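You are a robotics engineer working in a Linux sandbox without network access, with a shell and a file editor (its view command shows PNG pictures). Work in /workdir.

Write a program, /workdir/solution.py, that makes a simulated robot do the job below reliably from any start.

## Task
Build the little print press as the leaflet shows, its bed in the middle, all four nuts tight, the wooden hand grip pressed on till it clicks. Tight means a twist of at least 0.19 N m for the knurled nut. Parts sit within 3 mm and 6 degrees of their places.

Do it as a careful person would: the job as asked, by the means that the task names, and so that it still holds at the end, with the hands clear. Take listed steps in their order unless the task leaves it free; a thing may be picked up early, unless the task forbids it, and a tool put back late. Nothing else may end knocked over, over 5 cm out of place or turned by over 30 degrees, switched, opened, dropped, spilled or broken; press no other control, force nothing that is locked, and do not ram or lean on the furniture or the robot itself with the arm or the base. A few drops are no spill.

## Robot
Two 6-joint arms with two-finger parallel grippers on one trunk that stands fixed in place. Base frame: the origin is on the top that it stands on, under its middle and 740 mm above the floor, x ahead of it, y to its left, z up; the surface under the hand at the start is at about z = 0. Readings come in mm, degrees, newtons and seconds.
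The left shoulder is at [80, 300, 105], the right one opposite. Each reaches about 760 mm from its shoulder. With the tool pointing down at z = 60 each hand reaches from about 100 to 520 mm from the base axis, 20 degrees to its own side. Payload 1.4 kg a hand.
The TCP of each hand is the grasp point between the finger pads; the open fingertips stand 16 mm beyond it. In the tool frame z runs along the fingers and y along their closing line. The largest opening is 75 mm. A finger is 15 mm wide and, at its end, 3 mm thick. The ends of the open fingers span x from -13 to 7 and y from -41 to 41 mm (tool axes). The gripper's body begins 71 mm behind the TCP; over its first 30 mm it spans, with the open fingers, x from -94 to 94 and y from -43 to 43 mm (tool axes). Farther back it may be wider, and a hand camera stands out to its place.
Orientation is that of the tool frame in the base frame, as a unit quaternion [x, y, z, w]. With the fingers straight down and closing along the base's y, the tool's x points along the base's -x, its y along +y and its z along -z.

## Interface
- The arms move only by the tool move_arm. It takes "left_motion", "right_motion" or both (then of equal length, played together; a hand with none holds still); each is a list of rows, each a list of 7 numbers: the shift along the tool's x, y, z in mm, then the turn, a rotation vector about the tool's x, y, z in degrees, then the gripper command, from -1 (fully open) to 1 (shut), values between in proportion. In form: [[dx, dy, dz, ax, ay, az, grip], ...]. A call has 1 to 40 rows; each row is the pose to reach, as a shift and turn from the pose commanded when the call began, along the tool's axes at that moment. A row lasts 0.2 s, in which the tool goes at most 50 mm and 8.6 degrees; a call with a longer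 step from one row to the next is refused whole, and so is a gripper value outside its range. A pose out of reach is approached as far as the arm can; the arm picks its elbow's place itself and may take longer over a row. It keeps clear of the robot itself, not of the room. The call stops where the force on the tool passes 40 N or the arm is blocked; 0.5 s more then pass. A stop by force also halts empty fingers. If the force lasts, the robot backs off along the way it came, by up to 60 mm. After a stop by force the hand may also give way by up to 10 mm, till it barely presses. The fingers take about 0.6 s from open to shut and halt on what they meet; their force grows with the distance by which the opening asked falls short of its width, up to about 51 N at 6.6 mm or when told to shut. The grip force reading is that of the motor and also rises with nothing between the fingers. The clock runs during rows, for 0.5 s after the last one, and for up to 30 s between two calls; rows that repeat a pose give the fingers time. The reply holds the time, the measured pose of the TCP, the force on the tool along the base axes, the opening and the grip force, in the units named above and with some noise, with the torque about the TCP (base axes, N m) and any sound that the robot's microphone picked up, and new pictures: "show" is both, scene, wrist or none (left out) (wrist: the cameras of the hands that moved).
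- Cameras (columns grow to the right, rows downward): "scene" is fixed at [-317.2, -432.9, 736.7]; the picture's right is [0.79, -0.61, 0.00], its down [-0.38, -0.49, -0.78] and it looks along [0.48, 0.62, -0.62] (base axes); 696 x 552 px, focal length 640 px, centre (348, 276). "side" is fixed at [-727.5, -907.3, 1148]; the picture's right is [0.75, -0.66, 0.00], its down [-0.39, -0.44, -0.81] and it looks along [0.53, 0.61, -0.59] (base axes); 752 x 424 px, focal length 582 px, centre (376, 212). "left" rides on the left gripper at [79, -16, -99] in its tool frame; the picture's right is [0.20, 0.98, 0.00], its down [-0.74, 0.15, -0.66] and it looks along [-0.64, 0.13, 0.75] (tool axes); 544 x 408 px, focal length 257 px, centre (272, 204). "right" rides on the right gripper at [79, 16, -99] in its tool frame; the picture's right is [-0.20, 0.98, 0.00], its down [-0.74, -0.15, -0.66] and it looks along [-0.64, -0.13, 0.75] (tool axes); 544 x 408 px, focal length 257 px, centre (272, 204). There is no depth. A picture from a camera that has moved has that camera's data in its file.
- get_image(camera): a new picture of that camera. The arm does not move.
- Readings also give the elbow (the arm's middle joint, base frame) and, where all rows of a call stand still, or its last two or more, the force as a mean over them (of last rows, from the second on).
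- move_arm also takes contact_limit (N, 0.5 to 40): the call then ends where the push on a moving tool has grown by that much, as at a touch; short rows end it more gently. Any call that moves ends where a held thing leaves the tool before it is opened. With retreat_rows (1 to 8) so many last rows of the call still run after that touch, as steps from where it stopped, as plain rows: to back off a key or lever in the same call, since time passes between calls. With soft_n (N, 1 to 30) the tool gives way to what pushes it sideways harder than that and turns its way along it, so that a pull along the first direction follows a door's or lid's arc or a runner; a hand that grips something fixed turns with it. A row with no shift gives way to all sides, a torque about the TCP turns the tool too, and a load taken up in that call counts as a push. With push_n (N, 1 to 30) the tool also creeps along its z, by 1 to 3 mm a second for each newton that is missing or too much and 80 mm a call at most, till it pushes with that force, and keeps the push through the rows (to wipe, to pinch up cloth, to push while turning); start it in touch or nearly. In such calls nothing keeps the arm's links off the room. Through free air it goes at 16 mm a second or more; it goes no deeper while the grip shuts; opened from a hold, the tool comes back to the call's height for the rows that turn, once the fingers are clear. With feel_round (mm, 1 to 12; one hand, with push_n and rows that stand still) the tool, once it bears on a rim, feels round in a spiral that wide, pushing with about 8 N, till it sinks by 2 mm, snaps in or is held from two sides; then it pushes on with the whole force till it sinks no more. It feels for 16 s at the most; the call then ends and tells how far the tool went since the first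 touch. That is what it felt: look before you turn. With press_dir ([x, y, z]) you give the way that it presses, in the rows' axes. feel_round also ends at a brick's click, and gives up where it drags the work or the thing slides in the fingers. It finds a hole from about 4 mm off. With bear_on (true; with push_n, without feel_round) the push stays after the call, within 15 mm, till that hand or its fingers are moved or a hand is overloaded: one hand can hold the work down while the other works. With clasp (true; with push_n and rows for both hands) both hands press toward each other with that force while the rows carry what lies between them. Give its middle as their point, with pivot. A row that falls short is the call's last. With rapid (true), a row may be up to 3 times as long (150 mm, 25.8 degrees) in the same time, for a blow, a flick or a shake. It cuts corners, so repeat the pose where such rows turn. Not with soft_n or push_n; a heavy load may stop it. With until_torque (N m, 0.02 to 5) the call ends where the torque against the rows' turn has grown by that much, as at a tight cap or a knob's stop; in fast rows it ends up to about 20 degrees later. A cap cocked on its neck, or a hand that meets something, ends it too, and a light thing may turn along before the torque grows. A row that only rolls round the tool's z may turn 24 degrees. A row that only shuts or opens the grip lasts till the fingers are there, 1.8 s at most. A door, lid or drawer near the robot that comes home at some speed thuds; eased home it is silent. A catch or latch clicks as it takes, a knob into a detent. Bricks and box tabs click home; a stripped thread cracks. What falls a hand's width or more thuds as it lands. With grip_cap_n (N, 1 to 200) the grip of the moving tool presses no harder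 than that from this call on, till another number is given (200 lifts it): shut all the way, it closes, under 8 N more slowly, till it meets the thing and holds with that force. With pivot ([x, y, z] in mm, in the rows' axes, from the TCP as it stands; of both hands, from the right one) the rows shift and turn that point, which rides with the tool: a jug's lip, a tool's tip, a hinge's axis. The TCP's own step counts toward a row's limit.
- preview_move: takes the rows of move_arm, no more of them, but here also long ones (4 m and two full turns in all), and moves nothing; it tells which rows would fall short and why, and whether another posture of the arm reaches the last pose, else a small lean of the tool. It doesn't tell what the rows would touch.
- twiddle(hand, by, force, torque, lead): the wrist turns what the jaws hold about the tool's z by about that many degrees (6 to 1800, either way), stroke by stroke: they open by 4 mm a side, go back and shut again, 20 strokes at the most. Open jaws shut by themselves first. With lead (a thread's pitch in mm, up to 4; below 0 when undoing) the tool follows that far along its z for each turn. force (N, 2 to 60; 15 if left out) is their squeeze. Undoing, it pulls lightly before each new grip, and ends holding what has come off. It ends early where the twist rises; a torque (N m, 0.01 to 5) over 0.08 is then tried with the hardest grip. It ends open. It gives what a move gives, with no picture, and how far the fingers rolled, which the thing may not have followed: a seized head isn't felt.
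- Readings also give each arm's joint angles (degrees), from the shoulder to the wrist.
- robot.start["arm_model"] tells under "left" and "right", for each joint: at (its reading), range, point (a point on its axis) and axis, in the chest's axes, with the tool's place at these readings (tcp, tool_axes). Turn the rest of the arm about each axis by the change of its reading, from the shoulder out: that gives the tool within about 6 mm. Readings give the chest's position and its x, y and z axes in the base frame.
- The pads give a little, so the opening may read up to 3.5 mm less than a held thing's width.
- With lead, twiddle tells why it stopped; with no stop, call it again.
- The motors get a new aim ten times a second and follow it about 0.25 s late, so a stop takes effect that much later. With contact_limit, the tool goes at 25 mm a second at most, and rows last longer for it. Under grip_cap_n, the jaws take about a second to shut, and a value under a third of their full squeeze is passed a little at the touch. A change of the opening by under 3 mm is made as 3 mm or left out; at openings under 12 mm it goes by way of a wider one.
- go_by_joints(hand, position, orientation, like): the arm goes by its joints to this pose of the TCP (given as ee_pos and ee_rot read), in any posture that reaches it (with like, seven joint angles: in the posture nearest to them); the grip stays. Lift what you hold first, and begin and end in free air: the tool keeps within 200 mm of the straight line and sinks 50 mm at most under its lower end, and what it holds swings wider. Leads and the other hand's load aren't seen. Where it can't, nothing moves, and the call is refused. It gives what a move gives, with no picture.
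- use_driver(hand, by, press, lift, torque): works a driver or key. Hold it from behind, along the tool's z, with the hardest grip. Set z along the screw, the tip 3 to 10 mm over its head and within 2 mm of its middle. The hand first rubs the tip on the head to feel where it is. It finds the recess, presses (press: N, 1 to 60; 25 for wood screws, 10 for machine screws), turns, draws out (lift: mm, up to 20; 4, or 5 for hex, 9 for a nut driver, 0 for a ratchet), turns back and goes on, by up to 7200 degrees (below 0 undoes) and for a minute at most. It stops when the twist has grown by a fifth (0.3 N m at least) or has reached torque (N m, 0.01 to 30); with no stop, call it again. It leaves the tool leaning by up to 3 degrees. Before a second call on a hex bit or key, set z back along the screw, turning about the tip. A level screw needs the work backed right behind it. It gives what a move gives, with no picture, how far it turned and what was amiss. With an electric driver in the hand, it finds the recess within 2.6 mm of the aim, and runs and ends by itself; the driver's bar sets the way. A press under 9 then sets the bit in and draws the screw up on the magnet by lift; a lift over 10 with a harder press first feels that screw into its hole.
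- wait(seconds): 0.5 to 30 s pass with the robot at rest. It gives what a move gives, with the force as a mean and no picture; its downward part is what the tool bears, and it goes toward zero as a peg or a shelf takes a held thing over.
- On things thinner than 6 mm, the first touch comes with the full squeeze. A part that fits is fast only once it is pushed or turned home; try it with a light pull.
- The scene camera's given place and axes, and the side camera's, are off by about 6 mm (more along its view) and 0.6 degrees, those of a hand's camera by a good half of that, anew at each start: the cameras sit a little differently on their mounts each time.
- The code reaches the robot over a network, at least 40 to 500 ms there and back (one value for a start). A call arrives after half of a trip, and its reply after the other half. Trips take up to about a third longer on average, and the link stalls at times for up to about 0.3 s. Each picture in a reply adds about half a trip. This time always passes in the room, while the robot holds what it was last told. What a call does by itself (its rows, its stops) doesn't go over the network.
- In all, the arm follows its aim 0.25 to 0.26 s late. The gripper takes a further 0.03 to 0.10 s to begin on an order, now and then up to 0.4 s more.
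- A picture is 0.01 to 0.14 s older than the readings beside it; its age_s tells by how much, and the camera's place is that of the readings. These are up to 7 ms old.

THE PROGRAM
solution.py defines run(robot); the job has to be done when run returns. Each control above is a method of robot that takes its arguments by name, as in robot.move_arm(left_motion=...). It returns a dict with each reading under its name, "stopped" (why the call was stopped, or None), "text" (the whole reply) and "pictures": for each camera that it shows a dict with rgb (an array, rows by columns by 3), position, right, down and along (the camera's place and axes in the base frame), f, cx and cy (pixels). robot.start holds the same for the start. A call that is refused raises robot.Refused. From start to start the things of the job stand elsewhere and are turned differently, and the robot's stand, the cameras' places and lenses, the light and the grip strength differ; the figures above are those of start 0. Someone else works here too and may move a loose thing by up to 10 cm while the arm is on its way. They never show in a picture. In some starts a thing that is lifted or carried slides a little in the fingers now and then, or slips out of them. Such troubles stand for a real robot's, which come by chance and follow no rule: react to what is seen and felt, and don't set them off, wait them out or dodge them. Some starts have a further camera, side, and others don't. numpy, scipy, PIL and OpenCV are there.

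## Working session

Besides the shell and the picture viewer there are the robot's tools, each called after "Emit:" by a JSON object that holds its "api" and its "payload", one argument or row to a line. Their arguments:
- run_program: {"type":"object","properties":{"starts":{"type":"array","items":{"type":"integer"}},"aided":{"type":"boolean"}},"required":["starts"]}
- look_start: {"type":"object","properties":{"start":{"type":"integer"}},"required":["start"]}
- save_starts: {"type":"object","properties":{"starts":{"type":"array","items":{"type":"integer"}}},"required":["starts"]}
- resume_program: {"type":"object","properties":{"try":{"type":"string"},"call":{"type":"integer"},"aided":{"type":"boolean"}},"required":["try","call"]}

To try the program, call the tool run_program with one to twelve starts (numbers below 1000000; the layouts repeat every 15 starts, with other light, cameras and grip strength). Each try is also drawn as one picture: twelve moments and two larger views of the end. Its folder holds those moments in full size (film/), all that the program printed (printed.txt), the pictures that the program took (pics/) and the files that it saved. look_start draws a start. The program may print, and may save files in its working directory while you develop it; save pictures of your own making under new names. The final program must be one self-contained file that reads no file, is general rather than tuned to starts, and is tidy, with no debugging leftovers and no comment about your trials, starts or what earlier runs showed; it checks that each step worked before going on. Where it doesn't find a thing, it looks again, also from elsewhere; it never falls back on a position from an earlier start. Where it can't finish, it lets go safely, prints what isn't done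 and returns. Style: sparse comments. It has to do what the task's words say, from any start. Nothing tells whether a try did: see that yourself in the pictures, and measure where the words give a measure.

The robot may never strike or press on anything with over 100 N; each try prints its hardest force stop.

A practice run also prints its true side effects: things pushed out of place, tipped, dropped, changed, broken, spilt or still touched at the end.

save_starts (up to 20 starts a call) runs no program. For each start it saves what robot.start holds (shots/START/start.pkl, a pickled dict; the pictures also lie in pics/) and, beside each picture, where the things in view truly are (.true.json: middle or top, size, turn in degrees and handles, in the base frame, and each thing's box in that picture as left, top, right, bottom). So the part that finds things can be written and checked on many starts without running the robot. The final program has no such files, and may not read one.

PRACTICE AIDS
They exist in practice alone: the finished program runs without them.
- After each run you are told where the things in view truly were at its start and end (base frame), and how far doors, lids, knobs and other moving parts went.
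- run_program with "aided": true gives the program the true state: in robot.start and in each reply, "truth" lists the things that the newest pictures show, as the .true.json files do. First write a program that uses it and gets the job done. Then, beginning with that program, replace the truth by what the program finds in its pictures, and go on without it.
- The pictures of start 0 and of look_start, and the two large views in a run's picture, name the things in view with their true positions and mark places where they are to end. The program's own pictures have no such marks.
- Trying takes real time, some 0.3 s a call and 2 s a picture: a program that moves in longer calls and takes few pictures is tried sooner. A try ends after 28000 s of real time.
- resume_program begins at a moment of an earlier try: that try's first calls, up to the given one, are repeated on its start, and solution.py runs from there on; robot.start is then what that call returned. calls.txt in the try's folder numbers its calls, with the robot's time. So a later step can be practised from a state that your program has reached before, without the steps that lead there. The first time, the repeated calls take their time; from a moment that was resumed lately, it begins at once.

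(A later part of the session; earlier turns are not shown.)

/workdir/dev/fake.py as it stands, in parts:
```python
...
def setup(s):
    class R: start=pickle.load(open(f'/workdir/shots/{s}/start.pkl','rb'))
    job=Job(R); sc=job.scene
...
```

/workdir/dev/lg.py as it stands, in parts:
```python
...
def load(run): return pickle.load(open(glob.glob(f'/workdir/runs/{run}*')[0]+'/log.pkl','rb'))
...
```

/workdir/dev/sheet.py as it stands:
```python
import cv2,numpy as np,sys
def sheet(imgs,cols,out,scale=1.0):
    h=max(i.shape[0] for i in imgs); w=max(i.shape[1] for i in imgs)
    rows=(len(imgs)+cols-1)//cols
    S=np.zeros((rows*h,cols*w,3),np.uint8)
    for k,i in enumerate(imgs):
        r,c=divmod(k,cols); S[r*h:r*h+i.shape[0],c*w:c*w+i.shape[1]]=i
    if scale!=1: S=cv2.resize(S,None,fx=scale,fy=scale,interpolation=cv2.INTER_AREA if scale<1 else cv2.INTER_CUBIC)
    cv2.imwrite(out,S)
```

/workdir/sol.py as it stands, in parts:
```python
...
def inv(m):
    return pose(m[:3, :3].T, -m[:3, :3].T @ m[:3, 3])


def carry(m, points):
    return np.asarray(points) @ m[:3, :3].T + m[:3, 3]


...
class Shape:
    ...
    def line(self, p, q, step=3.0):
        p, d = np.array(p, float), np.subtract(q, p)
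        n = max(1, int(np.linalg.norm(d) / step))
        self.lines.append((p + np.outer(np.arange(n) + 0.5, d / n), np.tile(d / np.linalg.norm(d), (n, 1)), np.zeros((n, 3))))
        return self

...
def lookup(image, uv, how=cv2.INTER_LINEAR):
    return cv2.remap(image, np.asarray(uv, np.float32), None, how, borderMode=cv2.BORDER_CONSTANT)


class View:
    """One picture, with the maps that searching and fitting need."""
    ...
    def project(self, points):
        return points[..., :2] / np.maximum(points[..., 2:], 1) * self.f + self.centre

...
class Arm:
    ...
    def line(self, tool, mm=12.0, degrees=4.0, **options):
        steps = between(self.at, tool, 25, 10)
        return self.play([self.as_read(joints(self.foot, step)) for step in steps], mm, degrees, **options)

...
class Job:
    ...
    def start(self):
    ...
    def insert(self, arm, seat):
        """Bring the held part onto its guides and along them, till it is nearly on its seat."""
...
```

```bash
cd /workdir && cat src/c_vision.py; cat dev/dbg.py
```

```text
# ---------------------------------------------------------------- pictures

def ramp(x, low, high):
    return np.clip((x - low) / (high - low), 0, 1)


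# How much a pixel looks like each paint, from log(R/G), log(B/G) and log(G) less those of the table.
PAINTS = {
    "teal": lambda a, b, g: ramp(-a, 0.4, 0.7),
    "red": lambda a, b, g: ramp(a, 0.32, 0.55),
    "yellow": lambda a, b, g: ramp(-b, 0.25, 0.55) * ramp(-a, -0.35, -0.25),
    "brass": lambda a, b, g: ramp(-b, 0.12, 0.35) * ramp(-a, -0.45, -0.3),
    "black": lambda a, b, g: ramp(b - a, 0.2, 0.45) * ramp(-g, 0.0, 0.35) * ramp(a, -0.6, -0.45),
    "grey": lambda a, b, g: ramp(b - a, 0.2, 0.45) * ramp(g, -0.85, -0.5) * ramp(a, -0.6, -0.45),
    "white": lambda a, b, g: ramp(b - a, 0.2, 0.42) * ramp(g, -0.3, 0.1) * ramp(a, -0.6, -0.45),
    "clay": lambda a, b, g: ramp(a + 0.4 * b, 0.05, 0.12) * ramp(-a, -0.45, -0.33) * ramp(g, -1.3, -0.9),
    "walnut": lambda a, b, g: ramp(-g + 2 * (a + 0.6 * b), 0.55, 1.0) * ramp(-a, -0.5, -0.35) * ramp(a, -0.13, -0.03),
    "pale": lambda a, b, g: ramp(b, 0.03, 0.1) * ramp(-b, -0.33, -0.25) * ramp(g, -0.3, -0.05),
    "paper": lambda a, b, g: ramp(b - a, 0.3, 0.48) * ramp(g, -0.7, -0.4),
}
GAMMA = 2.2


def blur(image, sigma):
    return cv2.GaussianBlur(image, (0, 0), sigma)


def lookup(image, uv, how=cv2.INTER_LINEAR):
    return cv2.remap(image, np.asarray(uv, np.float32), None, how, borderMode=cv2.BORDER_CONSTANT)


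class View:
    """One picture, with the maps that searching and fitting need."""

    def __init__(self, picture):
        self.rgb = np.asarray(picture["rgb"], np.float32)
        self.f, self.centre = picture["f"], np.array([picture["cx"], picture["cy"]]) - 0.5
        axes = np.c_[picture["right"], picture["down"], picture["along"]]
        self.camera = pose(Rotation.from_matrix(axes).as_matrix(), picture["position"])
        self.free = np.zeros(self.rgb.shape[:2], np.uint8)
        self.free[3:-3, 3:-3] = 1
        log = np.log(blur(self.rgb, 0.7) + 6)
        tint = np.dstack([log[..., 0] - log[..., 1], log[..., 2] - log[..., 1], log[..., 1]])
        wood = tint[::4, ::4].reshape(-1, 3)
        wood = wood[(np.abs(wood - (0.3, -0.52, 4.9)) < (0.13, 0.18, 0.75)).all(1)]
        self.tint = tint - np.float32(np.median(wood, 0) if len(wood) > 150 else (0.29, -0.48, 4.85))
        self.smooth = blur(self.rgb, 0.6)
        gx, gy = (cv2.Sobel(self.smooth, -1, *order, scale=1 / 8) for order in ((1, 0), (0, 1)))
        xx, yy, xy = (gx * gx).sum(2), (gy * gy).sum(2), (gx * gy).sum(2)
        self.grain = np.dstack([xx - yy, 2 * xy]) / (xx + yy + 60)[..., None]
        self.linear = blur(255 * (self.rgb / 255) ** GAMMA, 0.5)
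        self.paints, self.maps = {}, {}

    def paint(self, colour):
        if colour not in self.paints:
            self.paints[colour] = PAINTS[colour](*self.tint.transpose(2, 0, 1)).astype(np.float32)
        return self.paints[colour]

    def cues(self, colour, sigma):
        """The direction of the edges and the slope of a paint, blurred."""
        key = colour, round(3 * np.log(sigma))
        if key not in self.maps:
            paint = self.paint(colour) if colour else np.zeros_like(self.free, np.float32)
            maps = np.dstack([self.grain] + [cv2.Sobel(paint, -1, *order, scale=0.4) for order in ((1, 0), (0, 1))])
            sigma = np.exp(key[1] / 3)
            self.maps[key] = blur(maps * self.free[..., None], sigma) * np.float32(np.hypot(1, 0.7 * sigma))
        return self.maps[key]

    def project(self, points):
        return points[..., :2] / np.maximum(points[..., 2:], 1) * self.f + self.centre

    def rays(self, uv):
        uv = np.asarray(uv, float)
        return np.concatenate([(uv - self.centre) / self.f, np.ones_like(uv[..., :1])], -1)

    def on_level(self, uv, z):
        d = self.rays(uv) @ self.camera[:3, :3].T
        return self.camera[:3, 3] + d * (z - self.camera[2, 3]) / np.minimum(d[..., 2:], -1e-3)

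    def shows(self, points):
        return lookup(self.free, self.project(points)[None], cv2.INTER_NEAREST)[0] > 0

    def cover(self, mask, cages, at, margin=1):
        """Clear the mask within the hull of each set of points."""
        for points in cages:
            points = carry(inv(self.camera) @ at, points)
            points = points[points[:, 2] > 5]
            if len(points) > 2:
                hull = cv2.convexHull(np.int32(np.clip(self.project(points), -3000, 3000).round()))
                cv2.fillConvexPoly(mask, hull, 0)
                cv2.polylines(mask, [hull], True, 0, 2 * margin)


class Outline:
    """The edges of a shape that should show, given its pose in the camera's axes."""

    def __init__(self, view, shape, seen, others):
        eye = inv(seen)[:3, 3]
        points, tangents, outs, numbers = shape.edges(eye)
        self.whole = shape.entry(eye, points, -0.3).min(0, initial=np.inf) >= 1
        keep = self.whole & view.shows(carry(seen, points))
        for other, at in others:
            if keep.any():
                own = inv(at) @ seen
                hidden = other.entry(carry(own, eye), carry(own, points[keep]), 0.8).min(0) < 1
                keep[np.flatnonzero(keep)[hidden]] = False
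        self.share = keep.sum() / max(1, self.whole.sum())
        points, tangents, outs, numbers = points[keep], tangents[keep], outs[keep], numbers[keep]
        uv = view.project(carry(seen, points))
        along = view.project(carry(seen, points + 0.1 * tangents)) - uv
        length = np.linalg.norm(along, axis=1)
        keep = length > 0.008 * view.f / np.linalg.norm(eye)
        self.points, self.uv, self.outs = points[keep], uv[keep], outs[keep]
        self.members = numbers[keep, None] == np.unique(numbers[keep])
        self.weights = self.members @ (self.members.sum(0) + 3.0) ** -0.5
        self.normals = (along[keep] / length[keep, None])[:, ::-1] * (1, -1)
        self.inward = np.zeros(len(self.uv))
        if shape.colour and len(self.uv):
            for side in (1, -1):
                ends = carry(inv(seen), view.rays(self.uv + 1.2 * side * self.normals))
                hits = shape.entry(eye, ends)
                self.inward += side * (np.isfinite(hits.min(0)) & shape.painted[hits.argmin(0)])

    def slopes(self, view, seen):
        """How a small motion of the shape moves each edge across itself, in pixels."""
        p = carry(seen, self.points)
        push = np.c_[self.normals, -(self.normals * p[:, :2]).sum(1) / p[:, 2]] * view.f / p[:, 2:] @ seen[:3, :3]
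        return np.c_[push, np.cross(self.points, push)]

    def pattern(self, count):
        """Some of the samples, and the weights with which the picture's cues there count for a match."""
        pick = RNG.permutation(len(self.uv))[:count]
        (nx, ny), inward, weights = self.normals[pick].T, self.inward[pick], self.weights[pick, None]
        return pick, np.float32(np.c_[nx * nx - ny * ny, 2 * nx * ny, inward * nx, inward * ny] * weights / weights.sum()).ravel()

    def match(self, view, reach):
        """Offset and strength of the nearest clear edge across each sample."""
        t = np.arange(-reach - 1.5, reach + 1.51, 0.5)
        across = self.uv[:, None] + t[:, None] * self.normals[:, None]
        along = self.normals[:, None, ::-1] * (1, -1)
        slope = []
        for image in (view.smooth, view.linear):
            profile = sum(lookup(image, across + k * along, cv2.INTER_CUBIC) for k in (-1, 0, 1)) / 3
            slope.append(np.linalg.norm(profile[:, 2:] - profile[:, :-2], axis=2))
        t, rows = t[2:-2], np.arange(len(self.uv))
        before, here, after = slope[1][:, :-2], slope[1][:, 1:-1], slope[1][:, 2:]
        strength = slope[0][:, 1:-1] * ((here >= before) & (here > after))
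        best = (np.sqrt(strength) * np.exp(-(t / reach) ** 2)).argmax(1)
        a, b, c = before[rows, best], here[rows, best], after[rows, best]
        offset = t[best] + 0.25 * (a - c) / np.minimum(a - 2 * b + c, -1e-6)
        return offset, np.sqrt(ramp(strength[rows, best], 3.5, 24))


def search_pose(view, colour, line, guess, doubt, tried):
    """The pose within the doubt at which an outline matches best, away from those tried before."""
    slopes, prior = line.slopes(view, guess), np.linalg.inv(doubt)
    gain = slopes.T @ slopes / len(slopes)
    pick, weights = line.pattern(170)
    points = line.points[pick]
    tries = RNG.multivariate_normal(np.zeros(6), doubt * 1.5, 1600)
    tries[0] = 0
    sigma = np.clip(np.sqrt(np.trace(gain @ doubt)) / 3, 1.2, 6)
    while True:
        rot = guess[:3, :3] @ Rotation.from_rotvec(tries[:, 3:]).as_matrix()
        uv = view.project(points @ rot.transpose(0, 2, 1) + carry(guess, tries[:, :3])[:, None])
        score = lookup(view.cues(colour, sigma), uv).reshape(len(tries), -1) @ weights
        score -= 0.005 * ((tries @ prior) * tries).sum(1)
        for other in tried:
            score -= np.abs((tries - log6(inv(guess) @ other)) @ slopes[pick].T).max(1) < 3 + sigma
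        best = tries[np.argsort(-score)[:24]]
        if sigma < 0.9:
            return guess @ exp6(best[0])
        near = np.linalg.inv(prior * 2 + gain * 3 / sigma ** 2)
        tries = np.vstack([best, np.repeat(best, 28, 0) + RNG.multivariate_normal(np.zeros(6), near, 24 * 28)])
        sigma *= 0.7


def locate(view, shape, guess, doubt, others, odds=0.0, rounds=3):
    """Fits from the guess and from searches round it, first with the paint's help and then by the edges alone."""
    line, fits = Outline(view, shape, guess, others), [Fit(view, shape, guess, doubt, others, odds, guess)]
    for i in range(rounds if len(line.uv) >= 12 else 0):
        if i == 0 or max(fit.quality for fit in fits) < 0.9:
            start = search_pose(view, None if i else shape.colour, line, guess, doubt, [fit.seen for fit in fits[2:]])
            fits.append(Fit(view, shape, guess, doubt, others, odds, start))
    return fits


class Fit:
    """A shape's pose in the camera's axes, drawn from a start to the nearest edges of a picture."""

    def __init__(self, view, shape, guess, doubt, others, odds, start):
        self.view, self.shape, self.others, self.odds = view, shape, others, odds
        self.guess, self.seen, self.prior = guess, start, np.linalg.inv(doubt)
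        self.info, self.quality, self.colour, self.share = np.zeros((6, 6)), 0.0, 0.0, 0.0
        self.refine()

    def refine(self):
        view = self.view
        rough = self.shape.rough * view.f / np.linalg.norm(self.seen[:3, 3])
        for reach in np.add((2.5, 2.0, 1.5, 1.5), rough):
            line = self.outline = Outline(view, self.shape, self.seen, self.others)
            if len(line.uv) < 12:
                self.info, self.quality = np.zeros((6, 6)), 0.0
                return
            offset, strength = line.match(view, reach)
            slopes, x = line.slopes(view, self.seen), np.zeros(7)
            # Shading makes rods look thinner or thicker: that is the seventh unknown.
            slopes = np.c_[slopes, (slopes[:, :3] * line.outs).sum(1)]
            pull = np.r_[self.prior @ log6(inv(self.guess) @ self.seen), 0]
            for _ in range(4):
                weight = strength ** 2 / (1 + ((offset - slopes @ x) / (0.4 * reach)) ** 2) ** 2 / 0.3 ** 2
                # The samples of one edge share part of their error.
                shared = weight[:, None] * line.members
                weighted = weight[:, None] * slopes - shared @ (shared.T @ slopes / (shared.sum(0)[:, None] + 0.25 ** -2))
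                info = weighted.T @ slopes + np.diag([0] * 6 + [3.0])
                x = np.linalg.solve(info + np.pad(self.prior, (0, 1)), weighted.T @ offset - pull)
            self.info = info[:6, :6] - np.outer(info[:6, 6], info[:6, 6]) / info[6, 6]
            self.seen = self.seen @ exp6(x[:6])
            self.quality = np.average(np.minimum(1, 2 * strength) * (np.abs(offset - slopes @ x) < 0.8 + rough / 2), weights=line.weights)
        self.share = line.share
        if self.shape.colour:
            self.weigh_colour()

    def strain(self):
        away = log6(inv(self.guess) @ self.seen)
        return away @ self.prior @ away

    def merit(self, paint=0.3):
        return self.quality + paint * self.colour - 0.006 * self.strain() - self.odds

    def covers(self, pixels):
        """The share of these pixels that the shape accounts for."""
        back = inv(self.seen)
        return np.isfinite(self.shape.entry(back[:3, 3], carry(back, self.view.rays(pixels[::5])), 1).min(0)).mean()

    def weigh_colour(self):
        """How much more of the paint lies inside the outline than just outside it."""
        view, line = self.view, self.outline
        rim = line.inward != 0
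        if rim.any():
            inward = (line.inward[:, None] * line.normals)[rim]
            inside, deeper, outside = lookup(view.paint(self.shape.colour), [line.uv[rim] + k * inward for k in (2, 5, -2.5)])
            self.colour = np.mean(np.maximum(inside, deeper) - outside)


def proposals(view, kind, pixels, level):
    """Poses at which a thing of this kind matches the picture best, on this patch of paint."""
    centre = kind.core.mean(0)
    middle = view.on_level(pixels.mean(0), level + centre[2])
    size = kind.size * view.f / np.linalg.norm(middle - view.camera[:3, 3])
    spots = pixels[RNG.integers(len(pixels), size=260)] + RNG.normal(0, size / 30, (260, 2))
    spots[:100] = pixels.mean(0) + RNG.normal(0, size / 16, (100, 2))
    cues, found = view.cues(kind.shape.colour, np.clip(size / 32, 1.2, 6)), []
    for yaw in range(0, kind.period, 10) if kind.period > 20 else (0,):
        seen = inv(view.camera) @ flat(*middle, yaw) @ shift(*-centre)
        line = Outline(view, kind.shape, seen, ())
        if line.share > 0.45 and len(line.uv) >= 12:
            pick, weights = line.pattern(130)
            scores = lookup(cues, line.uv[pick] - pixels.mean(0) + spots[:, None]).reshape(len(spots), -1) @ weights
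            found.append((scores.max(), yaw, flat(*view.on_level(spots[scores.argmax()], level + centre[2]), yaw) @ shift(*-centre)))
    best = []
    for score, yaw, at in sorted(found, key=lambda option: -option[0]):
        if all(abs(wrap(yaw - other[1], kind.period)) > 25 and score > 0.7 * other[0] for other in best):
            best.append((score, yaw, at))
    return [(score, at) for score, _, at in best[:3]]
import numpy as np, cv2, os, time, pickle
np.set_printoptions(precision=2,suppress=True,linewidth=200)
class G: scene=None; f=None; n=0; view=None; img=None; quiet=False; calls=0; clock=0; save=True; t0=time.time(); fits=[]; views={}
def fmt(a):
    if isinstance(a,(float,np.floating)): return '%.2f'%a
    return str(a)
def note(*a):
    if G.quiet: return
    if G.f is None: G.f=open('out.txt','w')
    G.f.write('[%d %.0f] '%(G.calls,G.clock)+' '.join(fmt(x) for x in a)+'\n'); G.f.flush()
def flush():
    if G.img is not None and G.save:
        os.makedirs('views',exist_ok=True); cv2.imwrite('views/%03d.jpg'%G.n,G.img[::-1,::-1],[1,92]); G.img=None
def note_view(view,arm):
    flush(); G.n+=1; G.view=view; G.views[G.n]=dict(camera=view.camera.copy(),free=np.packbits(view.free),tool=arm.at,side=arm.side,gap=arm.gap,call=len(G.spy.L)-1)
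    im=(255*(view.rgb[:,:,::-1]/255.)**.8).astype('u1'); G.img=cv2.resize(im,None,fx=2,fy=2,interpolation=cv2.INTER_CUBIC)
    note('view',G.n,arm.side,'tcp',arm.at[:3,3],'gap',arm.gap,'q',arm.read_q.round())
def note_fit(tag,kind,fit):
    import sol
    at=fit.view.camera@fit.seen
    G.fits.append((tag,kind.name,fit.quality,fit.colour,fit.share,at)); keep_fit(tag,kind,fit)
    note('  ',tag,kind.name,'q %.2f c %.2f s %.2f'%(fit.quality,fit.colour,fit.share),at[:3,3].round(1),'yaw %.1f'%sol.heading(at),'far %.0f'%np.linalg.norm(fit.seen[:3,3]))
    if G.img is not None and (tag!='anew' or fit.quality>.55):
        col=(0,255,0) if fit.quality>.62 else (255,0,255)
        for q in sol.Outline(fit.view,fit.shape,fit.seen,fit.others).uv: cv2.circle(G.img,tuple(np.int32(np.round(((q+.5)*2-.5)*16))),9,col,-1,cv2.LINE_AA,4)
class Spy:
    def __init__(s,robot): G.spy=s; s.r=robot; s.start=robot.start; s.Refused=robot.Refused; s.L=[('start',{},robot.start)]
    def __getattr__(s,name):
        def call(**k):
            r=getattr(s.r,name)(**k); G.calls+=1; G.clock=r.get('clock',G.clock); s.L.append((name,k,r))
            snd=[l for l in r['text'].split('\n') if 'sound' in l or 'hear' in l or 'microphone' in l]
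            if snd: note('SOUND',snd)
            return r
        return call
    def save(s): flush(); pickle.dump(s.L,open('log.pkl','wb')); pickle.dump((G.views,G.kept),open('fits.pkl','wb'))
def keep_fit(tag,kind,fit):
    import sol
    names={id(k.shape):('shape',k.name) for k in (sol.BASE,)+sol.PARTS}; names.update({id(k.stand):('stand',k.name) for k in sol.PARTS if k.stand})
    held=any(a.load and a.load.kind is kind and sol.apart(a.load.at,fit.view.camera@fit.guess)[0]<12 for a in G.scene.arms) if G.scene else False
    G.kept.append((G.n,tag,kind.name,fit.quality,fit.seen,fit.view.camera.copy(),dict(guess=fit.guess,prior=fit.prior,held=held,own=kind.family is kind,others=[(names.get(id(s)),a) for s,a in fit.others])))
G.kept=[]
def _consts():
    import sol
    return {k.name:k for k in (sol.BASE,sol.FINGERS)+sol.PARTS}
def note_state(job):
    G.scene=job.scene
    if G.quiet: return
    C=_consts(); ids={id(v):k for k,v in C.items()}; ids[id(job.robot)]='robot'
    class P(pickle.Pickler):
        def persistent_id(s,o): return ids.get(id(o))
    os.makedirs('states',exist_ok=True); lf=job.scene.leaflet; poses,lf.poses=lf.poses,None
    P(open('states/%d.pkl'%G.calls,'wb')).dump(job); lf.poses=poses
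def load_state(path,robot):
    import sol
    C=_consts(); C['robot']=robot
    class U(pickle.Unpickler):
        def persistent_load(s,k): return C[k]
    job=U(open(path,'rb')).load(); sc=job.scene; sc.leaflet.poses=sol.Leaflet().poses
    for a in sc.arms: slot=sc.slots[a.side]; a.errors=sc.state[slot[0]:slot[-1]+1]
    G.calls=int(os.path.basename(path)[:-4]); return job
```

```bash
cd /workdir && for r in 030_start66 030_start67 030_start61 030_start62 030_start60; do echo == $r; n=$(grep -n "TROUBLE" runs/$r/out.txt | head -1 | cut -d: -f1); sed -n "$((n-9)),$((n+9))p" runs/$r/out.txt | cut -c1-170; done
```

```text
== 030_start66
[453 697]    learn press base d [-0.05 -0.74  0.22] [-0.14 -0.02  0.13] strain 0.3
[453 697]    measure yoke q 0.96 c 0.92 s 0.53 [222.4  66.8  73.1] yaw 157.2 far 186
[453 697]    learn yoke d [-0.51 -0.11 -0.35] [-0.23  0.42 -0.12] strain 0.2
[453 697] inspect yoke True [-0.27 -0.06 -0.11] [0.27 0.12 0.29] 0.30
[453 697] PLAN yoke left cost 2.37 from [ 90.37 450.19   0.01] to [181.78 -29.01  74.14] grip [19.41  0.   28.4 ] 15.00 True 0 0
[457 707] view 73 left tcp [ 87.41 451.52  98.04] gap 74.90 q [ 81. -30.  42.  73.  13. -68.]
[457 707]    measure yoke q 0.91 c 0.97 s 1.00 [ 81.5 452.2   2.1] yaw 149.7 far 198
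[457 707]    learn yoke d [8.62 2.74 2.1 ] [-0.15 -0.72  0.3 ] strain 7.7
[464 716] GRIP yoke gap 0.00 off [-0.4  -0.33  0.04]
[466 719] TROUBLE the fingers missed the yoke
[466 719] PLAN yoke left cost 3.70 from [ 82.74 450.07   0.04] to [181.64 -29.03  74.08] grip [-23.39   0.    20.89] 8.00 True 0 0
[470 724] view 74 left tcp [110.58 434.1   92.25] gap 74.90 q [ 78. -31.  43.  75.   7. -71.]
[470 724]    measure yoke q 0.24 c 0.00 s 1.00 [ 80.  446.5  -0.4] yaw 145.0 far 215
[470 724]    anew yoke q 0.97 c 1.00 s 0.51 [178.4 455.5  -0.3] yaw 156.6 far 183
[474 728] view 75 left tcp [154.09 438.78 151.76] gap 74.90 q [ 56. -32.  31.  78.  13. -62.]
[474 728]    measure yoke q 0.09 c 0.00 s 1.00 [ 82.6 454.6   0.7] yaw 149.8 far 273
[474 728]    anew yoke q 0.94 c 1.00 s 0.71 [180.3 456.    1.1] yaw 156.4 far 242
[474 728]    anew brass roller q 0.41 c 0.98 s 0.51 [184.1 452.5  12.5] yaw 156.3 far 230
[474 728]    learn yoke d [-0.37  0.42  1.12] [ 0.04 -0.31  0.  ] strain 0.8
== 030_start67
[578 821]    learn press base d [-0.07  0.55  0.28] [ 0.05  0.05 -0.13] strain 0.2
[578 821]    measure yoke q 0.90 c 0.97 s 0.59 [216.1 -19.   75. ] yaw -178.2 far 194
[578 821]    learn yoke d [-0.05 -0.49  0.36] [ 0.23 -0.04  0.29] strain 0.3
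[578 821] inspect yoke True [-0.11 -0.48  0.3 ] [0.12 0.66 0.31] 0.18
[578 821] PLAN yoke left cost 0.53 from [224.92 352.     0.03] to [250.  60.   0.] grip [-1.39  0.   24.39] 8.00 False 0 0
[582 831] view 96 left tcp [217.55 360.63  95.98] gap 74.80 q [ 15. -23.  39.  71.  -9.  67.]
[582 831]    measure yoke q 0.94 c 0.91 s 1.00 [222.6 351.6   0.2] yaw 128.5 far 214
[582 831]    learn yoke d [1.09 2.1  0.16] [ 0.1  -0.28  0.46] strain 0.5
[588 838] GRIP yoke gap 0.00 off [-0.31 -0.22  0.27]
[590 842] TROUBLE the fingers missed the yoke
[590 842] PLAN yoke left cost 0.61 from [223.3  351.42   0.01] to [250.  60.   0.] grip [-1.39  0.   24.39] 8.00 False 0 0
[594 855] view 97 left tcp [231.91 342.33  93.96] gap 74.60 q [  21.  -22.   39.   76.    6. -106.]
[594 855]    measure yoke q 0.14 c 0.00 s 1.00 [218.5 357.6  -0.3] yaw 122.9 far 219
[594 855]    anew yoke q 1.00 c 0.95 s 0.70 [146.7 321.2   0.9] yaw 121.7 far 245
[594 855]    anew brass roller q 0.45 c 0.80 s 0.80 [142.4 318.    3.2] yaw 122.3 far 246
[594 855]    anew brass roller q 0.46 c 0.81 s 0.84 [142.  318.3   2.8] yaw -57.8 far 246
[594 855]    learn yoke d [-0.61 -0.57  0.94] [ 0.37 -0.14  0.  ] strain 0.6
[594 855] found yoke [146.56 321.27   0.02] 121.79 
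[594 855] PLAN yoke left cost 8.19 from [146.56 321.27   0.02] to [ 218.72 -123.4    74.71] grip [13.    0.   27.36] -30.00 True 1 0
== 030_start61
[289 484] inspect bed True [-0.57  0.42  0.38] [0.57 0.43 0.39] 0.07
[289 484] PLAN lino block left cost 5.54 from [339.81 138.97  -0.07] to [200.79 -76.01  49.47] grip [ 5.    0.   22.11] 30.00 True 0 0
[295 496] view 48 left tcp [312.97 152.92  85.03] gap 74.90 q [-31. -12.  36.  36.   3.  -6.]
[295 496]    measure lino block q 0.98 c 0.97 s 1.00 [342.4 136.   -2.4] yaw 153.6 far 205
[295 496]    learn lino block d [-3.64  1.4  -2.43] [-0.1  -0.63 -0.22] strain 2.8
[295 496]    measure tall bearing block q 0.92 c 0.98 s 1.00 [392.2 225.   -0.2] yaw 60.9 far 238
[295 496]    learn tall bearing block d [-0.67 -5.91 -0.22] [ 0.06 -0.19 -0.14] strain 3.1
[300 503] GRIP lino block gap 34.70 off [ 0.99 -0.99  0.32]
[301 505]   stop left stopped in row 6 (left hand): the held thing left the tool; the commanded pose is now the measured one [ 0.3 -0.3 -2.3] []
[301 505] TROUBLE the lino block has slipped
[310 517] view 49 right tcp [ 287.34 -313.4   167.38] gap 74.90 q [-31.  -7.  19.  77.  35.  11.]
[310 517]    measure brass roller q 0.91 c 0.98 s 0.74 [ 239.9 -261.9   21.4] yaw -89.3 far 250
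[310 517]    learn brass roller d [-1.59 -0.8  -0.57] [-0.14  0.19  0.05] strain 0.3
[310 517]    anew lino block q 0.20 c 0.33 s 0.82 [ 208.  -274.7    6.6] yaw 90.3 far 260
[310 517]    anew lino block q 0.21 c 0.42 s 0.89 [ 197.9 -286.6    9.1] yaw 1.2 far 257
[310 517]    anew lino block q 0.48 c 0.15 s 0.89 [ 205.7 -318.5    3.3] yaw 0.8 far 264
[310 517]    anew lino block q 0.93 c 0.55 s 0.40 [ 201.2 -404.9   -0.1] yaw 0.5 far 287
[310 517]    anew lino block q 0.34 c 0.22 s 0.83 [ 287.1 -266.9    5.3] yaw 7.0 far 276
[310 517]    anew lino block q 0.33 c -0.06 s 0.57 [ 267.7 -279.3    1.8] yaw 89.8 far 273
== 030_start62
== 030_start60
[463 739] view 76 left tcp [298.38 668.64  93.05] gap 74.90 q [ 57.  36. -27.  68.  11. -53.]
[463 739]    measure yoke q 0.86 c 0.97 s 1.00 [295.9 672.4   2.8] yaw 111.4 far 202
[463 739]    learn yoke d [4.64 2.48 2.79] [ 0.19 -0.76  0.39] strain 3.9
[468 746] GRIP yoke gap 15.20 off [-0.93  0.61 -0.04]
[473 757] view 77 left tcp [162.42 189.91 155.19] gap 15.20 q [-46. -27.  26.  84. -16.  80.]
[473 757]    measure press base q 0.95 c 0.83 s 0.23 [213.7 174.8   0.3] yaw 142.8 far 257
[473 757]    learn press base d [ 0.44 -0.17  0.44] [-0.05 -0.41 -0.16] strain 1.6
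[473 757]    measure yoke q 1.00 c 0.88 s 0.64 [174.  205.3 129.8] yaw -126.9 far 136
[473 757]    learn yoke d [0.8  0.11 0.23] [ 0.04 -0.4  -0.27] strain 0.9
[474 759] TROUBLE the yoke has slid in the fingers
[478 767] view 78 left tcp [328.49  89.05  60.6 ] gap 15.20 q [-38.  13.  13.  48.   8. -37.]
[478 767]    measure yoke q 0.94 c 0.99 s 0.72 [308.8  89.1  35.7] yaw -0.4 far 136
[478 767]    learn yoke d [ 0.07  0.01 -0.11] [-0.   -0.07  0.01] strain 0.0
[480 771]   stop left stopped in row 7 (left hand): the force on the tool changed by as much as was asked; the commanded pose now lies on the row's line, as far along as 
[483 776] PLAN yoke left cost 3.31 from [310.02  89.09   0.  ] to [173.31 206.05  74.99] grip [20.61  0.   24.39] 8.00 True 0 0
[487 779] view 79 left tcp [321.41  89.38  94.41] gap 74.90 q [-37.  15.   3.  61.   5. -37.]
[487 779]    measure yoke q 0.96 c 0.95 s 1.00 [309.8  88.9  -1.7] yaw -0.1 far 205
[487 779]    learn yoke d [-0.2  -0.19 -1.74] [-0.26  0.75 -0.07] strain 2.6
[494 787] GRIP yoke gap 15.20 off [0.64 0.13 0.58]sed: invalid option -- '9'
Usage: sed [OPTION]... {script-only-if-no-other-script} [input-file]...

  -n, --quiet, --silent
                 suppress automatic printing of pattern space
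      --debug
                 annotate program execution
  -e script, --expression=script
                 add the script to the commands to be executed
  -f script-file, --file=script-file
                 add the contents of script-file to the commands to be executed
  --follow-symlinks
                 follow symlinks when processing in place
  -i[SUFFIX], --in-place[=SUFFIX]
                 edit files in place (makes backup if SUFFIX supplied)
  -l N, --line-length=N
                 specify the desired line-wrap length for the 'l' command
  --posix
                 disable all GNU extensions.
  -E, -r, --regexp-extended
                 use extended regular expressions in the script
                 (for portability use POSIX -E).
  -s, --separate
                 consider files as separate rather than as a single,
                 continuous long stream.
      --sandbox
                 operate in sandbox mode (disable e/r/w commands).
  -u, --unbuffered
                 load minimal amounts of data from the input files and flush
                 the output buffers more often
  -z, --null-data
                 separate lines by NUL characters
      --help     display this help and exit
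      --version  output version information and exit

If no -e, --expression, -f, or --file option is given, then the first
non-option argument is taken as the sed script to interpret.  All
remaining arguments are names of input files; if no input files are
specified, then the standard input is read.

GNU sed home page: <https://www.gnu.org/software/sed/>.
General help using GNU software: <https://www.gnu.org/gethelp/>.
```

```bash
cd /workdir && awk -F'[][ ]' '$2>=310 && $2<=400' runs/030_start61/out.txt | grep -v "anew\|learn" | cut -c1-170 | head -40; echo; grep -n "Trouble\|stop " runs/030_start62/out.txt | head -5 | cut -c1-200; awk -F'[][ ]' '$2>=50 && $2<=100' runs/030_start62/out.txt | grep -v "anew\|learn" | cut -c1-170 | head -50
```

```text
[310 517] view 49 right tcp [ 287.34 -313.4   167.38] gap 74.90 q [-31.  -7.  19.  77.  35.  11.]
[310 517]    measure brass roller q 0.91 c 0.98 s 0.74 [ 239.9 -261.9   21.4] yaw -89.3 far 250
[316 528] view 50 left tcp [293.11 184.46 163.38] gap 74.90 q [ -9. -13.  22.  72. -11. -92.]
[316 528]    measure lino block q 0.94 c 0.99 s 1.00 [341.3 133.2  -4.7] yaw -26.6 far 291
[316 528] PLAN lino block left cost 5.50 from [343.17 132.6   -0.02] to [200.73 -75.63  49.64] grip [ 5.    0.   22.11] 30.00 True 0 0
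[320 537] view 51 left tcp [313.8  146.7   81.24] gap 74.90 q [-32. -10.  36.  35.   4.  -7.]
[320 537] found lino block [344.28 132.99  -0.  ] 153.45 
[320 537] PLAN lino block left cost 5.49 from [344.28 132.99  -0.  ] to [200.73 -75.67  49.63] grip [ 5.    0.   22.11] 30.00 True 0 0
[324 543] view 52 left tcp [316.71 145.49  81.9 ] gap 74.90 q [-32. -10.  36.  35.   4.  -7.]
[324 543]    measure lino block q 0.88 c 0.97 s 1.00 [344.9 133.3   0.1] yaw 153.5 far 199
[324 543]    measure tall bearing block q 0.90 c 0.98 s 1.00 [392.7 225.2   0.6] yaw 61.0 far 234
[330 551] GRIP lino block gap 34.70 off [ 0.38 -0.78  0.38]
[335 560] view 53 left tcp [206.03 -75.61 147.11] gap 34.70 q [-75.  28. -26.  84.  30. -83.]
[335 560]    measure press base q 0.94 c 0.33 s 0.40 [202.7 -74.6   2. ] yaw 96.9 far 226
[335 560]    measure bed q 0.98 c 0.99 s 0.51 [201.9 -75.7  45. ] yaw -173.0 far 190
[335 560]    measure lino block q 0.91 c 0.39 s 0.71 [199.3 -76.9 123.5] yaw 7.7 far 135
[339 565] view 54 left tcp [208.32 -75.11  80.05] gap 34.70 q [-75.  27.  -9.  68.  31. -82.]
[339 565]    measure press base q 0.89 c 0.41 s 0.34 [201.4 -75.9   1.2] yaw 97.1 far 170
[339 565]    measure bed q 0.95 c 0.99 s 0.44 [201.8 -75.9  45. ] yaw -173.1 far 141
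[339 565]    measure lino block q 0.95 c 0.46 s 0.73 [202.8 -75.1  57.3] yaw 6.5 far 136
[341 569] peck lino block miss 0.65 dist -0.79 aim -1.50 [-0.5 -0.8  2.8]
[343 570] view 55 left tcp [206.79 -75.83  70.81] gap 34.70 q [-75.  27.  -7.  65.  31. -82.]
[343 570]    measure press base q 0.87 c 0.50 s 0.32 [199.4 -75.7   0.2] yaw 96.9 far 164
[343 570]    measure bed q 0.94 c 0.96 s 0.39 [201.7 -76.   44.9] yaw -173.1 far 137
[343 570]    measure lino block q 0.99 c 0.38 s 0.45 [202.1 -76.   49.1] yaw 6.6 far 135
[343 570] down lino block -0.58 [0.45 0.18 0.79] [-0.1 -0.4  2.2] 0.43
[348 578] view 56 left tcp [210.09 -74.93 149.05] gap 74.90 q [-75.  27. -25.  82.  32. -82.]
[348 578]    measure press base q 0.94 c 0.32 s 0.39 [200.9 -74.9   0.8] yaw 96.9 far 224
[348 578]    measure bed q 0.99 c 1.00 s 0.38 [201.6 -75.8  45. ] yaw -173.1 far 187
[348 578]    measure lino block q 1.00 c 0.97 s 0.50 [202.  -75.7  49.2] yaw -173.0 far 184
[348 578] inspect lino block True [ 0.   -0.07 -0.27] [0.   0.12 0.35] 0.17
[348 578] PLAN tall bearing block left cost 1.78 from [392.26 225.33   0.04] to [194.59 -23.81  36.77] grip [-2.59  0.   33.4 ] 15.00 True 0 0
[352 584] view 57 left tcp [382.01 208.3  102.49] gap 74.90 q [-17.  13.   4.  70.  16. -79.]
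[352 584]    measure tall bearing block q 0.90 c 0.99 s 1.00 [389.6 226.   -2.3] yaw 60.7 far 220
[359 593] GRIP tall bearing block gap 15.60 off [ 0.47 -0.23  0.63]
[364 602] view 58 left tcp [191.84 -24.06 159.81] gap 15.60 q [-68.  18. -15.  84.  15. -76.]
[364 602]    measure press base q 0.86 c 0.43 s 0.36 [202.4 -74.2   1.8] yaw 97.0 far 261
[364 602]    measure tall bearing block q 0.92 c 0.95 s 0.52 [192.5 -24.7 125.7] yaw 6.8 far 154
[367 605] view 59 left tcp [194.34 -23.91 147.31] gap 15.60 q [-67.  18. -13.  82.  15. -76.]
[367 605]    measure press base q 0.88 c 0.37 s 0.34 [200.7 -75.1   0.7] yaw 96.9 far 249

136:[85 156]   stop right stopped in row 5 (right hand): the held thing left the tool; the commanded pose is now the measured one [-0.4 -0.9 -0.4] []
138:[87 160]   stop right None [-1.   0.1  0.1] ['right hand out of reach, approached as far as the arm can: row 10 (row 10: joint 4 at its end (1 is at the shoulder); short by 7.0 mm and 0.0 degrees)
220:[166 278]   stop right stopped in row 4 (right hand): the force on the tool changed by as much as was asked; the commanded pose now lies on the row's line, as far along as the tool got [-0.4 -0.9 
255:[195 319]   stop right stopped in row 1 (right hand): the force on the tool changed by as much as was asked; the commanded pose now lies on the row's line, as far along as the tool got [ 1.9 -0.5 
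256:[196 321]   stop right stopped in row 3 (right hand): the force on the tool changed by as much as was asked; the commanded pose now lies on the row's line, as far along as the tool got [-0.8 -0.4 
[53 103] view 11 right tcp [ 431.24 -344.27  177.4 ] gap 75.00 q [-21.   2.   9.  56.  19.  79.]
[53 103]    measure white guide roller q 0.87 c 0.96 s 0.92 [ 362.8 -221.4    7.5] yaw 98.0 far 292
[53 103]    measure white guide roller q 0.86 c 0.96 s 0.88 [ 329.5 -238.7    9. ] yaw 86.0 far 295
[53 103]    measure hand grip q 0.93 c 0.72 s 0.86 [ 244.7 -372.7   30.1] yaw -90.7 far 315
[53 103]    measure nut q 1.00 c 1.00 s 1.00 [ 425.4 -305.2    3.1] yaw -0.0 far 289
[53 103] found nut [ 553.29 -308.23    0.  ] 0.01 
[59 116] view 12 left tcp [302.59 366.56 162.42] gap 75.00 q [  -4.  -30.   38.   62.   44. -104.]
[59 116] found yoke [230.95 407.17   0.  ] 125.52 
[59 116] PLAN short bearing block right cost 1.97 from [152.64 117.46   0.01] to [361.88 -50.24  14.01] grip [ 5.41  0.   27.4 ] 15.00 True 0 0
[65 129] view 13 right tcp [135.61 113.12  94.79] gap 75.00 q [ 81.  33. -22.  75. -14.  69.]
[65 129]    measure short bearing block q 1.00 c 0.85 s 1.00 [143.2 131.8   5.9] yaw 6.7 far 197
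[65 129]    measure lino block q 0.96 c 0.98 s 1.00 [181.3 191.4  -0.1] yaw 52.6 far 230
[73 139] GRIP short bearing block gap 15.30 off [-0.35  0.35 -0.16]
[78 147] view 14 right tcp [367.19 -45.96 156.46] gap 15.30 q [ 41.  26. -26.  76.  -7.  30.]
[78 147]    measure press base q 0.93 c 0.71 s 0.43 [353.8   2.4  -0.2] yaw 94.8 far 252
[78 147]    measure short bearing block q 1.00 c 0.98 s 0.60 [365.5 -46.6 129.2] yaw 7.3 far 141
[81 151] view 15 right tcp [362.44 -51.64 140.32] gap 15.30 q [ 41.  24. -20.  73.  -8.  31.]
[81 151]    measure press base q 0.96 c 0.66 s 0.47 [353.9   2.5   0.6] yaw 95.3 far 239
[81 151]    measure short bearing block q 0.98 c 0.98 s 0.61 [360.3 -53.4 112.2] yaw 5.7 far 141
[85 156]   stop right stopped in row 5 (right hand): the held thing left the tool; the commanded pose is now the measured one [-0.4 -0.9 -0.4] []
[85 156] peck short bearing block miss 0.53 dist 89.26 aim 88.00 [-0.4 -0.9 -0.4]
[87 160]   stop right None [-1.   0.1  0.1] ['right hand out of reach, approached as far as the arm can: row 10 (row 10: joint 4 at its end (1 is at the shoulder); short 
[90 163] view 16 right tcp [360.73 -50.8  198.46] gap 75.00 q [ 42.  28. -39.  88.  -9.  32.]
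[90 163]    measure press base q 0.91 c 0.57 s 0.51 [354.2   2.6   0.5] yaw 95.2 far 292
[90 163]    measure short bearing block q 0.98 c 0.93 s 0.35 [359.1 -51.   14.3] yaw -175.3 far 277
[90 163] inspect short bearing block True [0.23 0.11 0.08] [0.23 0.36 0.17] 0.39
[90 163] PLAN short bearing block right cost 2.58 from [ 327.98 -109.93   -0.  ] to [350.09  52.76  14.15] grip [-22.43   0.    27.08] 40.00 True 0 0
[94 169] view 17 right tcp [259.7  -97.33  79.89] gap 75.00 q [ 61.  -7.  35.  46. -36.  61.]
[94 169] found short bearing block [ 264.71 -122.52    0.  ] 171.32 
[94 169] PLAN short bearing block right cost 2.58 from [ 264.71 -122.52    0.  ] to [350.05  52.76  14.17] grip [-22.43   0.    27.08] 40.00 True 0 0
[98 174] view 18 right tcp [ 199.37 -110.5    80.64] gap 75.00 q [ 73. -15.  40.  55. -39.  75.]
[98 174]    measure short bearing block q 0.90 c 0.92 s 1.00 [ 265.2 -120.7    1. ] yaw 171.3 far 216
[98 174]    measure press base q 0.88 c 0.63 s 0.63 [351.2   4.1   0.8] yaw 95.1 far 301
[98 174]    measure brass roller q 0.77 c 0.48 s 0.84 [ 286.4 -219.2   21.7] yaw -92.4 far 261
[98 174]    measure steel roller q 0.83 c 0.45 s 1.00 [ 225.6 -217.    22. ] yaw -92.0 far 216
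```

```bash
cd /workdir && python - <<'E'
import cv2,sys
sys.path.insert(0,'dev')
from sheet import sheet
ims=[]
for s in list(range(15))+[15,16,17,30,45]:
    im=cv2.imread(f'shots/{s}/pics/000_scene.png'); im=cv2.resize(im,(400,317)); cv2.putText(im,str(s),(5,25),0,.8,(0,255,0),2); ims.append(im)
sheet(ims,5,'v/a.png',1.0)
E
```

```text
(no output)
```

View /workdir/v/a.png

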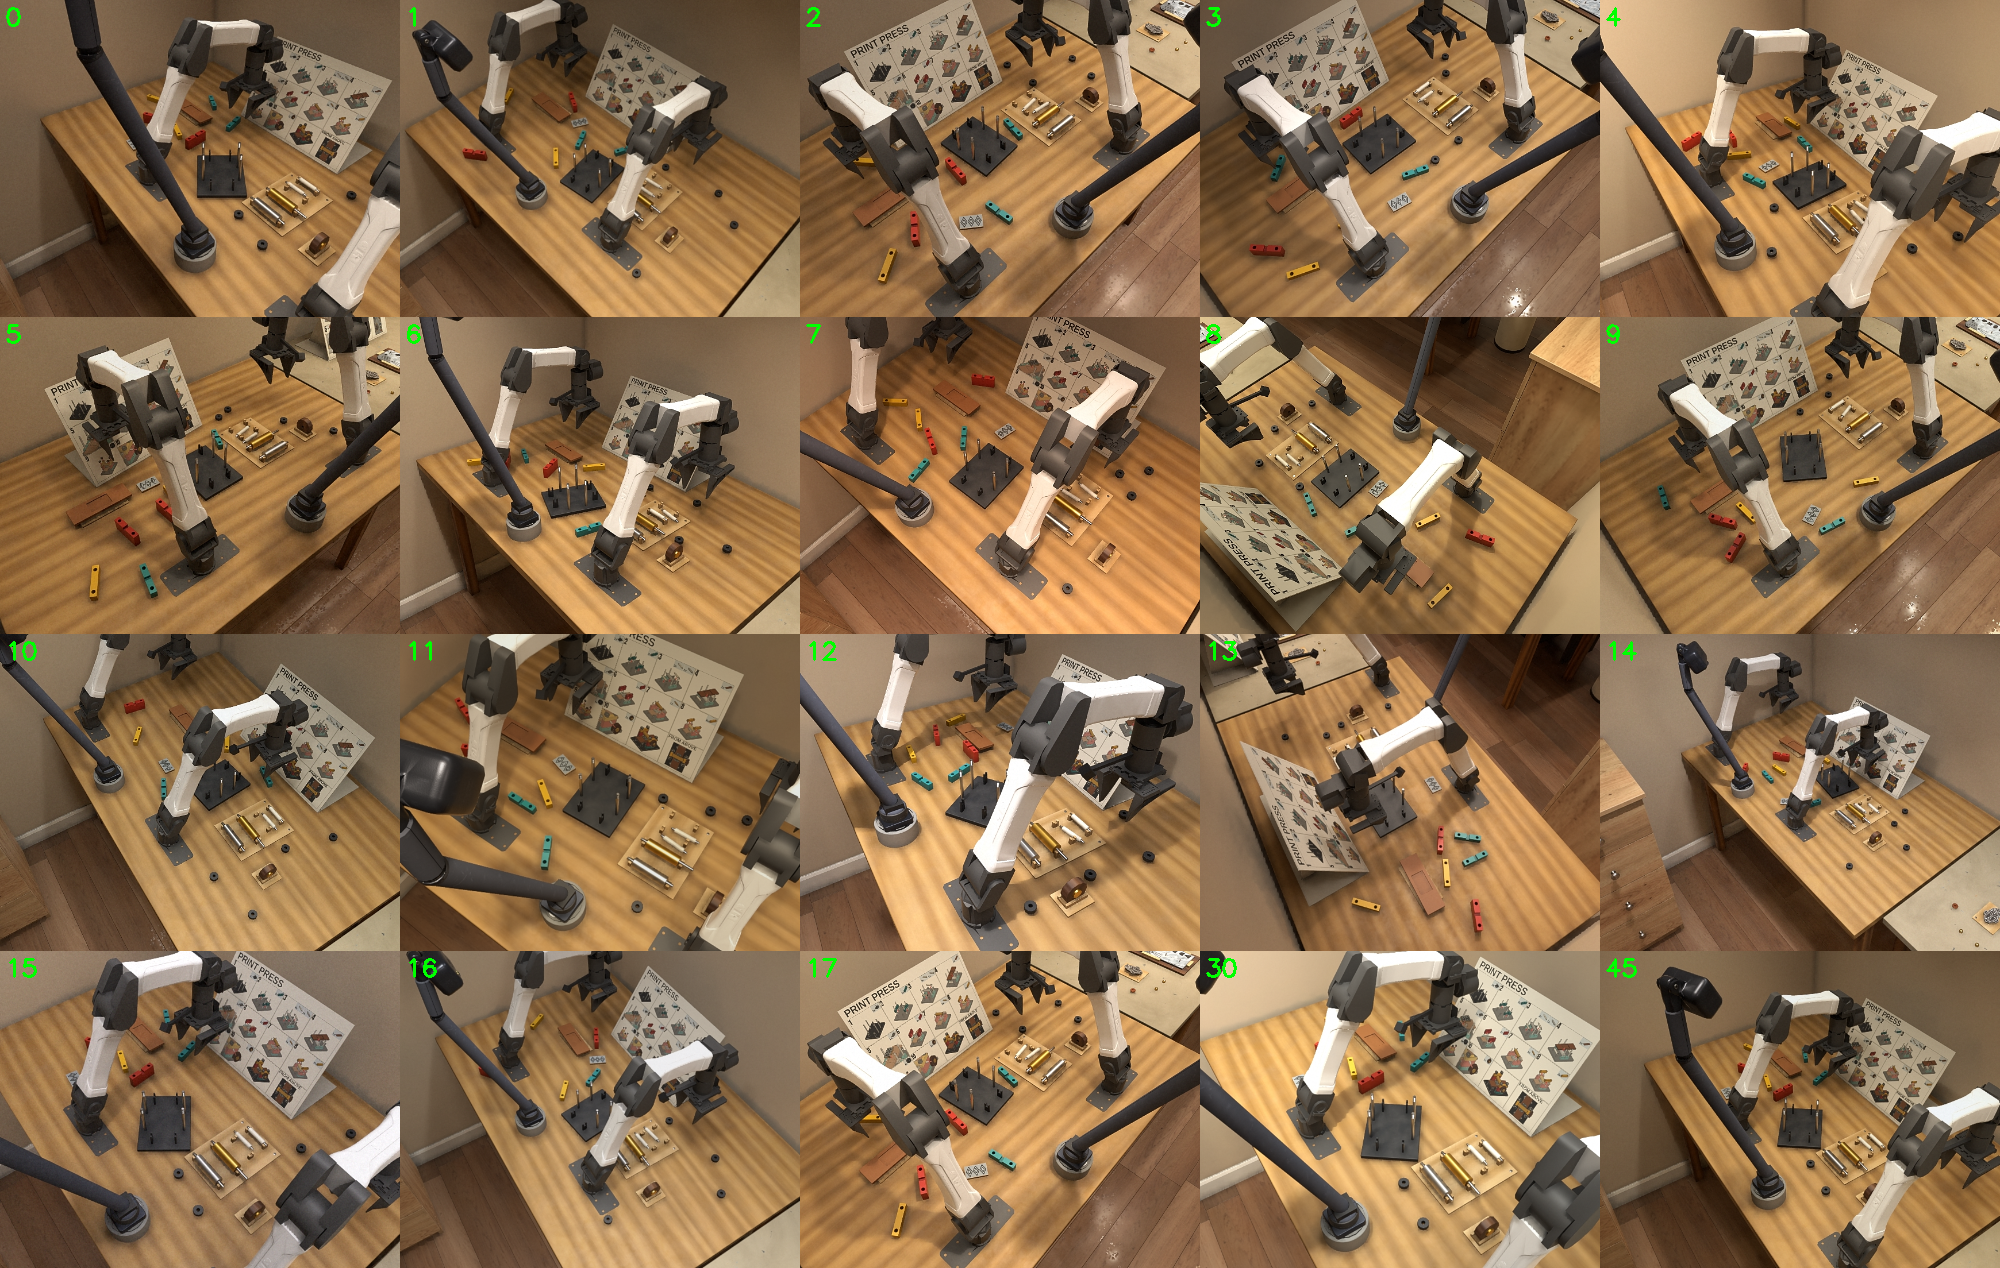

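```bash
cd /workdir && cat dev/top.py | head -30; python - <<'E'
import pickle,sys,json,numpy as np,cv2
sys.path[:0]=['.','dev']
from sol import *
from sheet import sheet
ims=[]
for s in (5,13,8,14,9,2):
    st=pickle.load(open(f'shots/{s}/start.pkl','rb')); v=View(st['pictures']['scene'])
    T=json.load(open(f'shots/{s}/pics/000_scene.true.json'))
    T=T if isinstance(T,list) else T['things']
    br=[t for t in T if 'brass' in t['name']][0]; c=br.get('middle')
    xs,ys=np.meshgrid(np.arange(900,-300,-3.),np.arange(c[1]+100,c[1]-700,-3.),indexing='ij')
    uv=v.project(carry(inv(v.camera),np.c_[xs.ravel(),ys.ravel(),0*xs.ravel()])).reshape(*xs.shape,2)
    im=lookup(v.rgb,uv)[...,::-1].astype('u1').copy()
    for d in range(0,700,100): cv2.line(im,((100+d)//3,0),((100+d)//3,400),(0,255,0),1)
    for x in (700,0): cv2.line(im,(0,(900-x)//3),(300,(900-x)//3),(255,255,0),1)
    cv2.putText(im,f'{s} {c}',(5,20),0,.45,(0,0,255),1); ims.append(im)
sheet(ims,6,'v/a.png',1.0)
E
```

```text
from rob import *
import cv2
def topview(pic,z=0,x=(-100,750),y=(-750,750),s=1.0):
    X,Y=np.meshgrid(np.arange(x[1],x[0],-1/s),np.arange(y[1],y[0],-1/s),indexing='ij')
    P=np.stack([X,Y,0*X+z],-1)-pic['position']
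    w=P@pic['along']; w[w<1]=1e-3
    u=P@pic['right']/w*pic['f']+pic['cx']-.5; v=P@pic['down']/w*pic['f']+pic['cy']-.5
    im=cv2.remap(np.ascontiguousarray(pic['rgb'][:,:,::-1]),u.astype('f4'),v.astype('f4'),cv2.INTER_LINEAR)
    for gx in range(-100,800,100):
        cv2.line(im,(0,int((x[1]-gx)*s)),(im.shape[1],int((x[1]-gx)*s)),(255,255,0) if gx==500 else (90,90,90),1)
    for gy in range(-700,800,100):
        cv2.line(im,(int((y[1]-gy)*s),0),(int((y[1]-gy)*s),im.shape[0]),(255,255,0) if gy==0 else (90,90,90),1)
    return imTraceback (most recent call last):
  File "<stdin>", line 11, in <module>
TypeError: 'NoneType' object is not subscriptable
```

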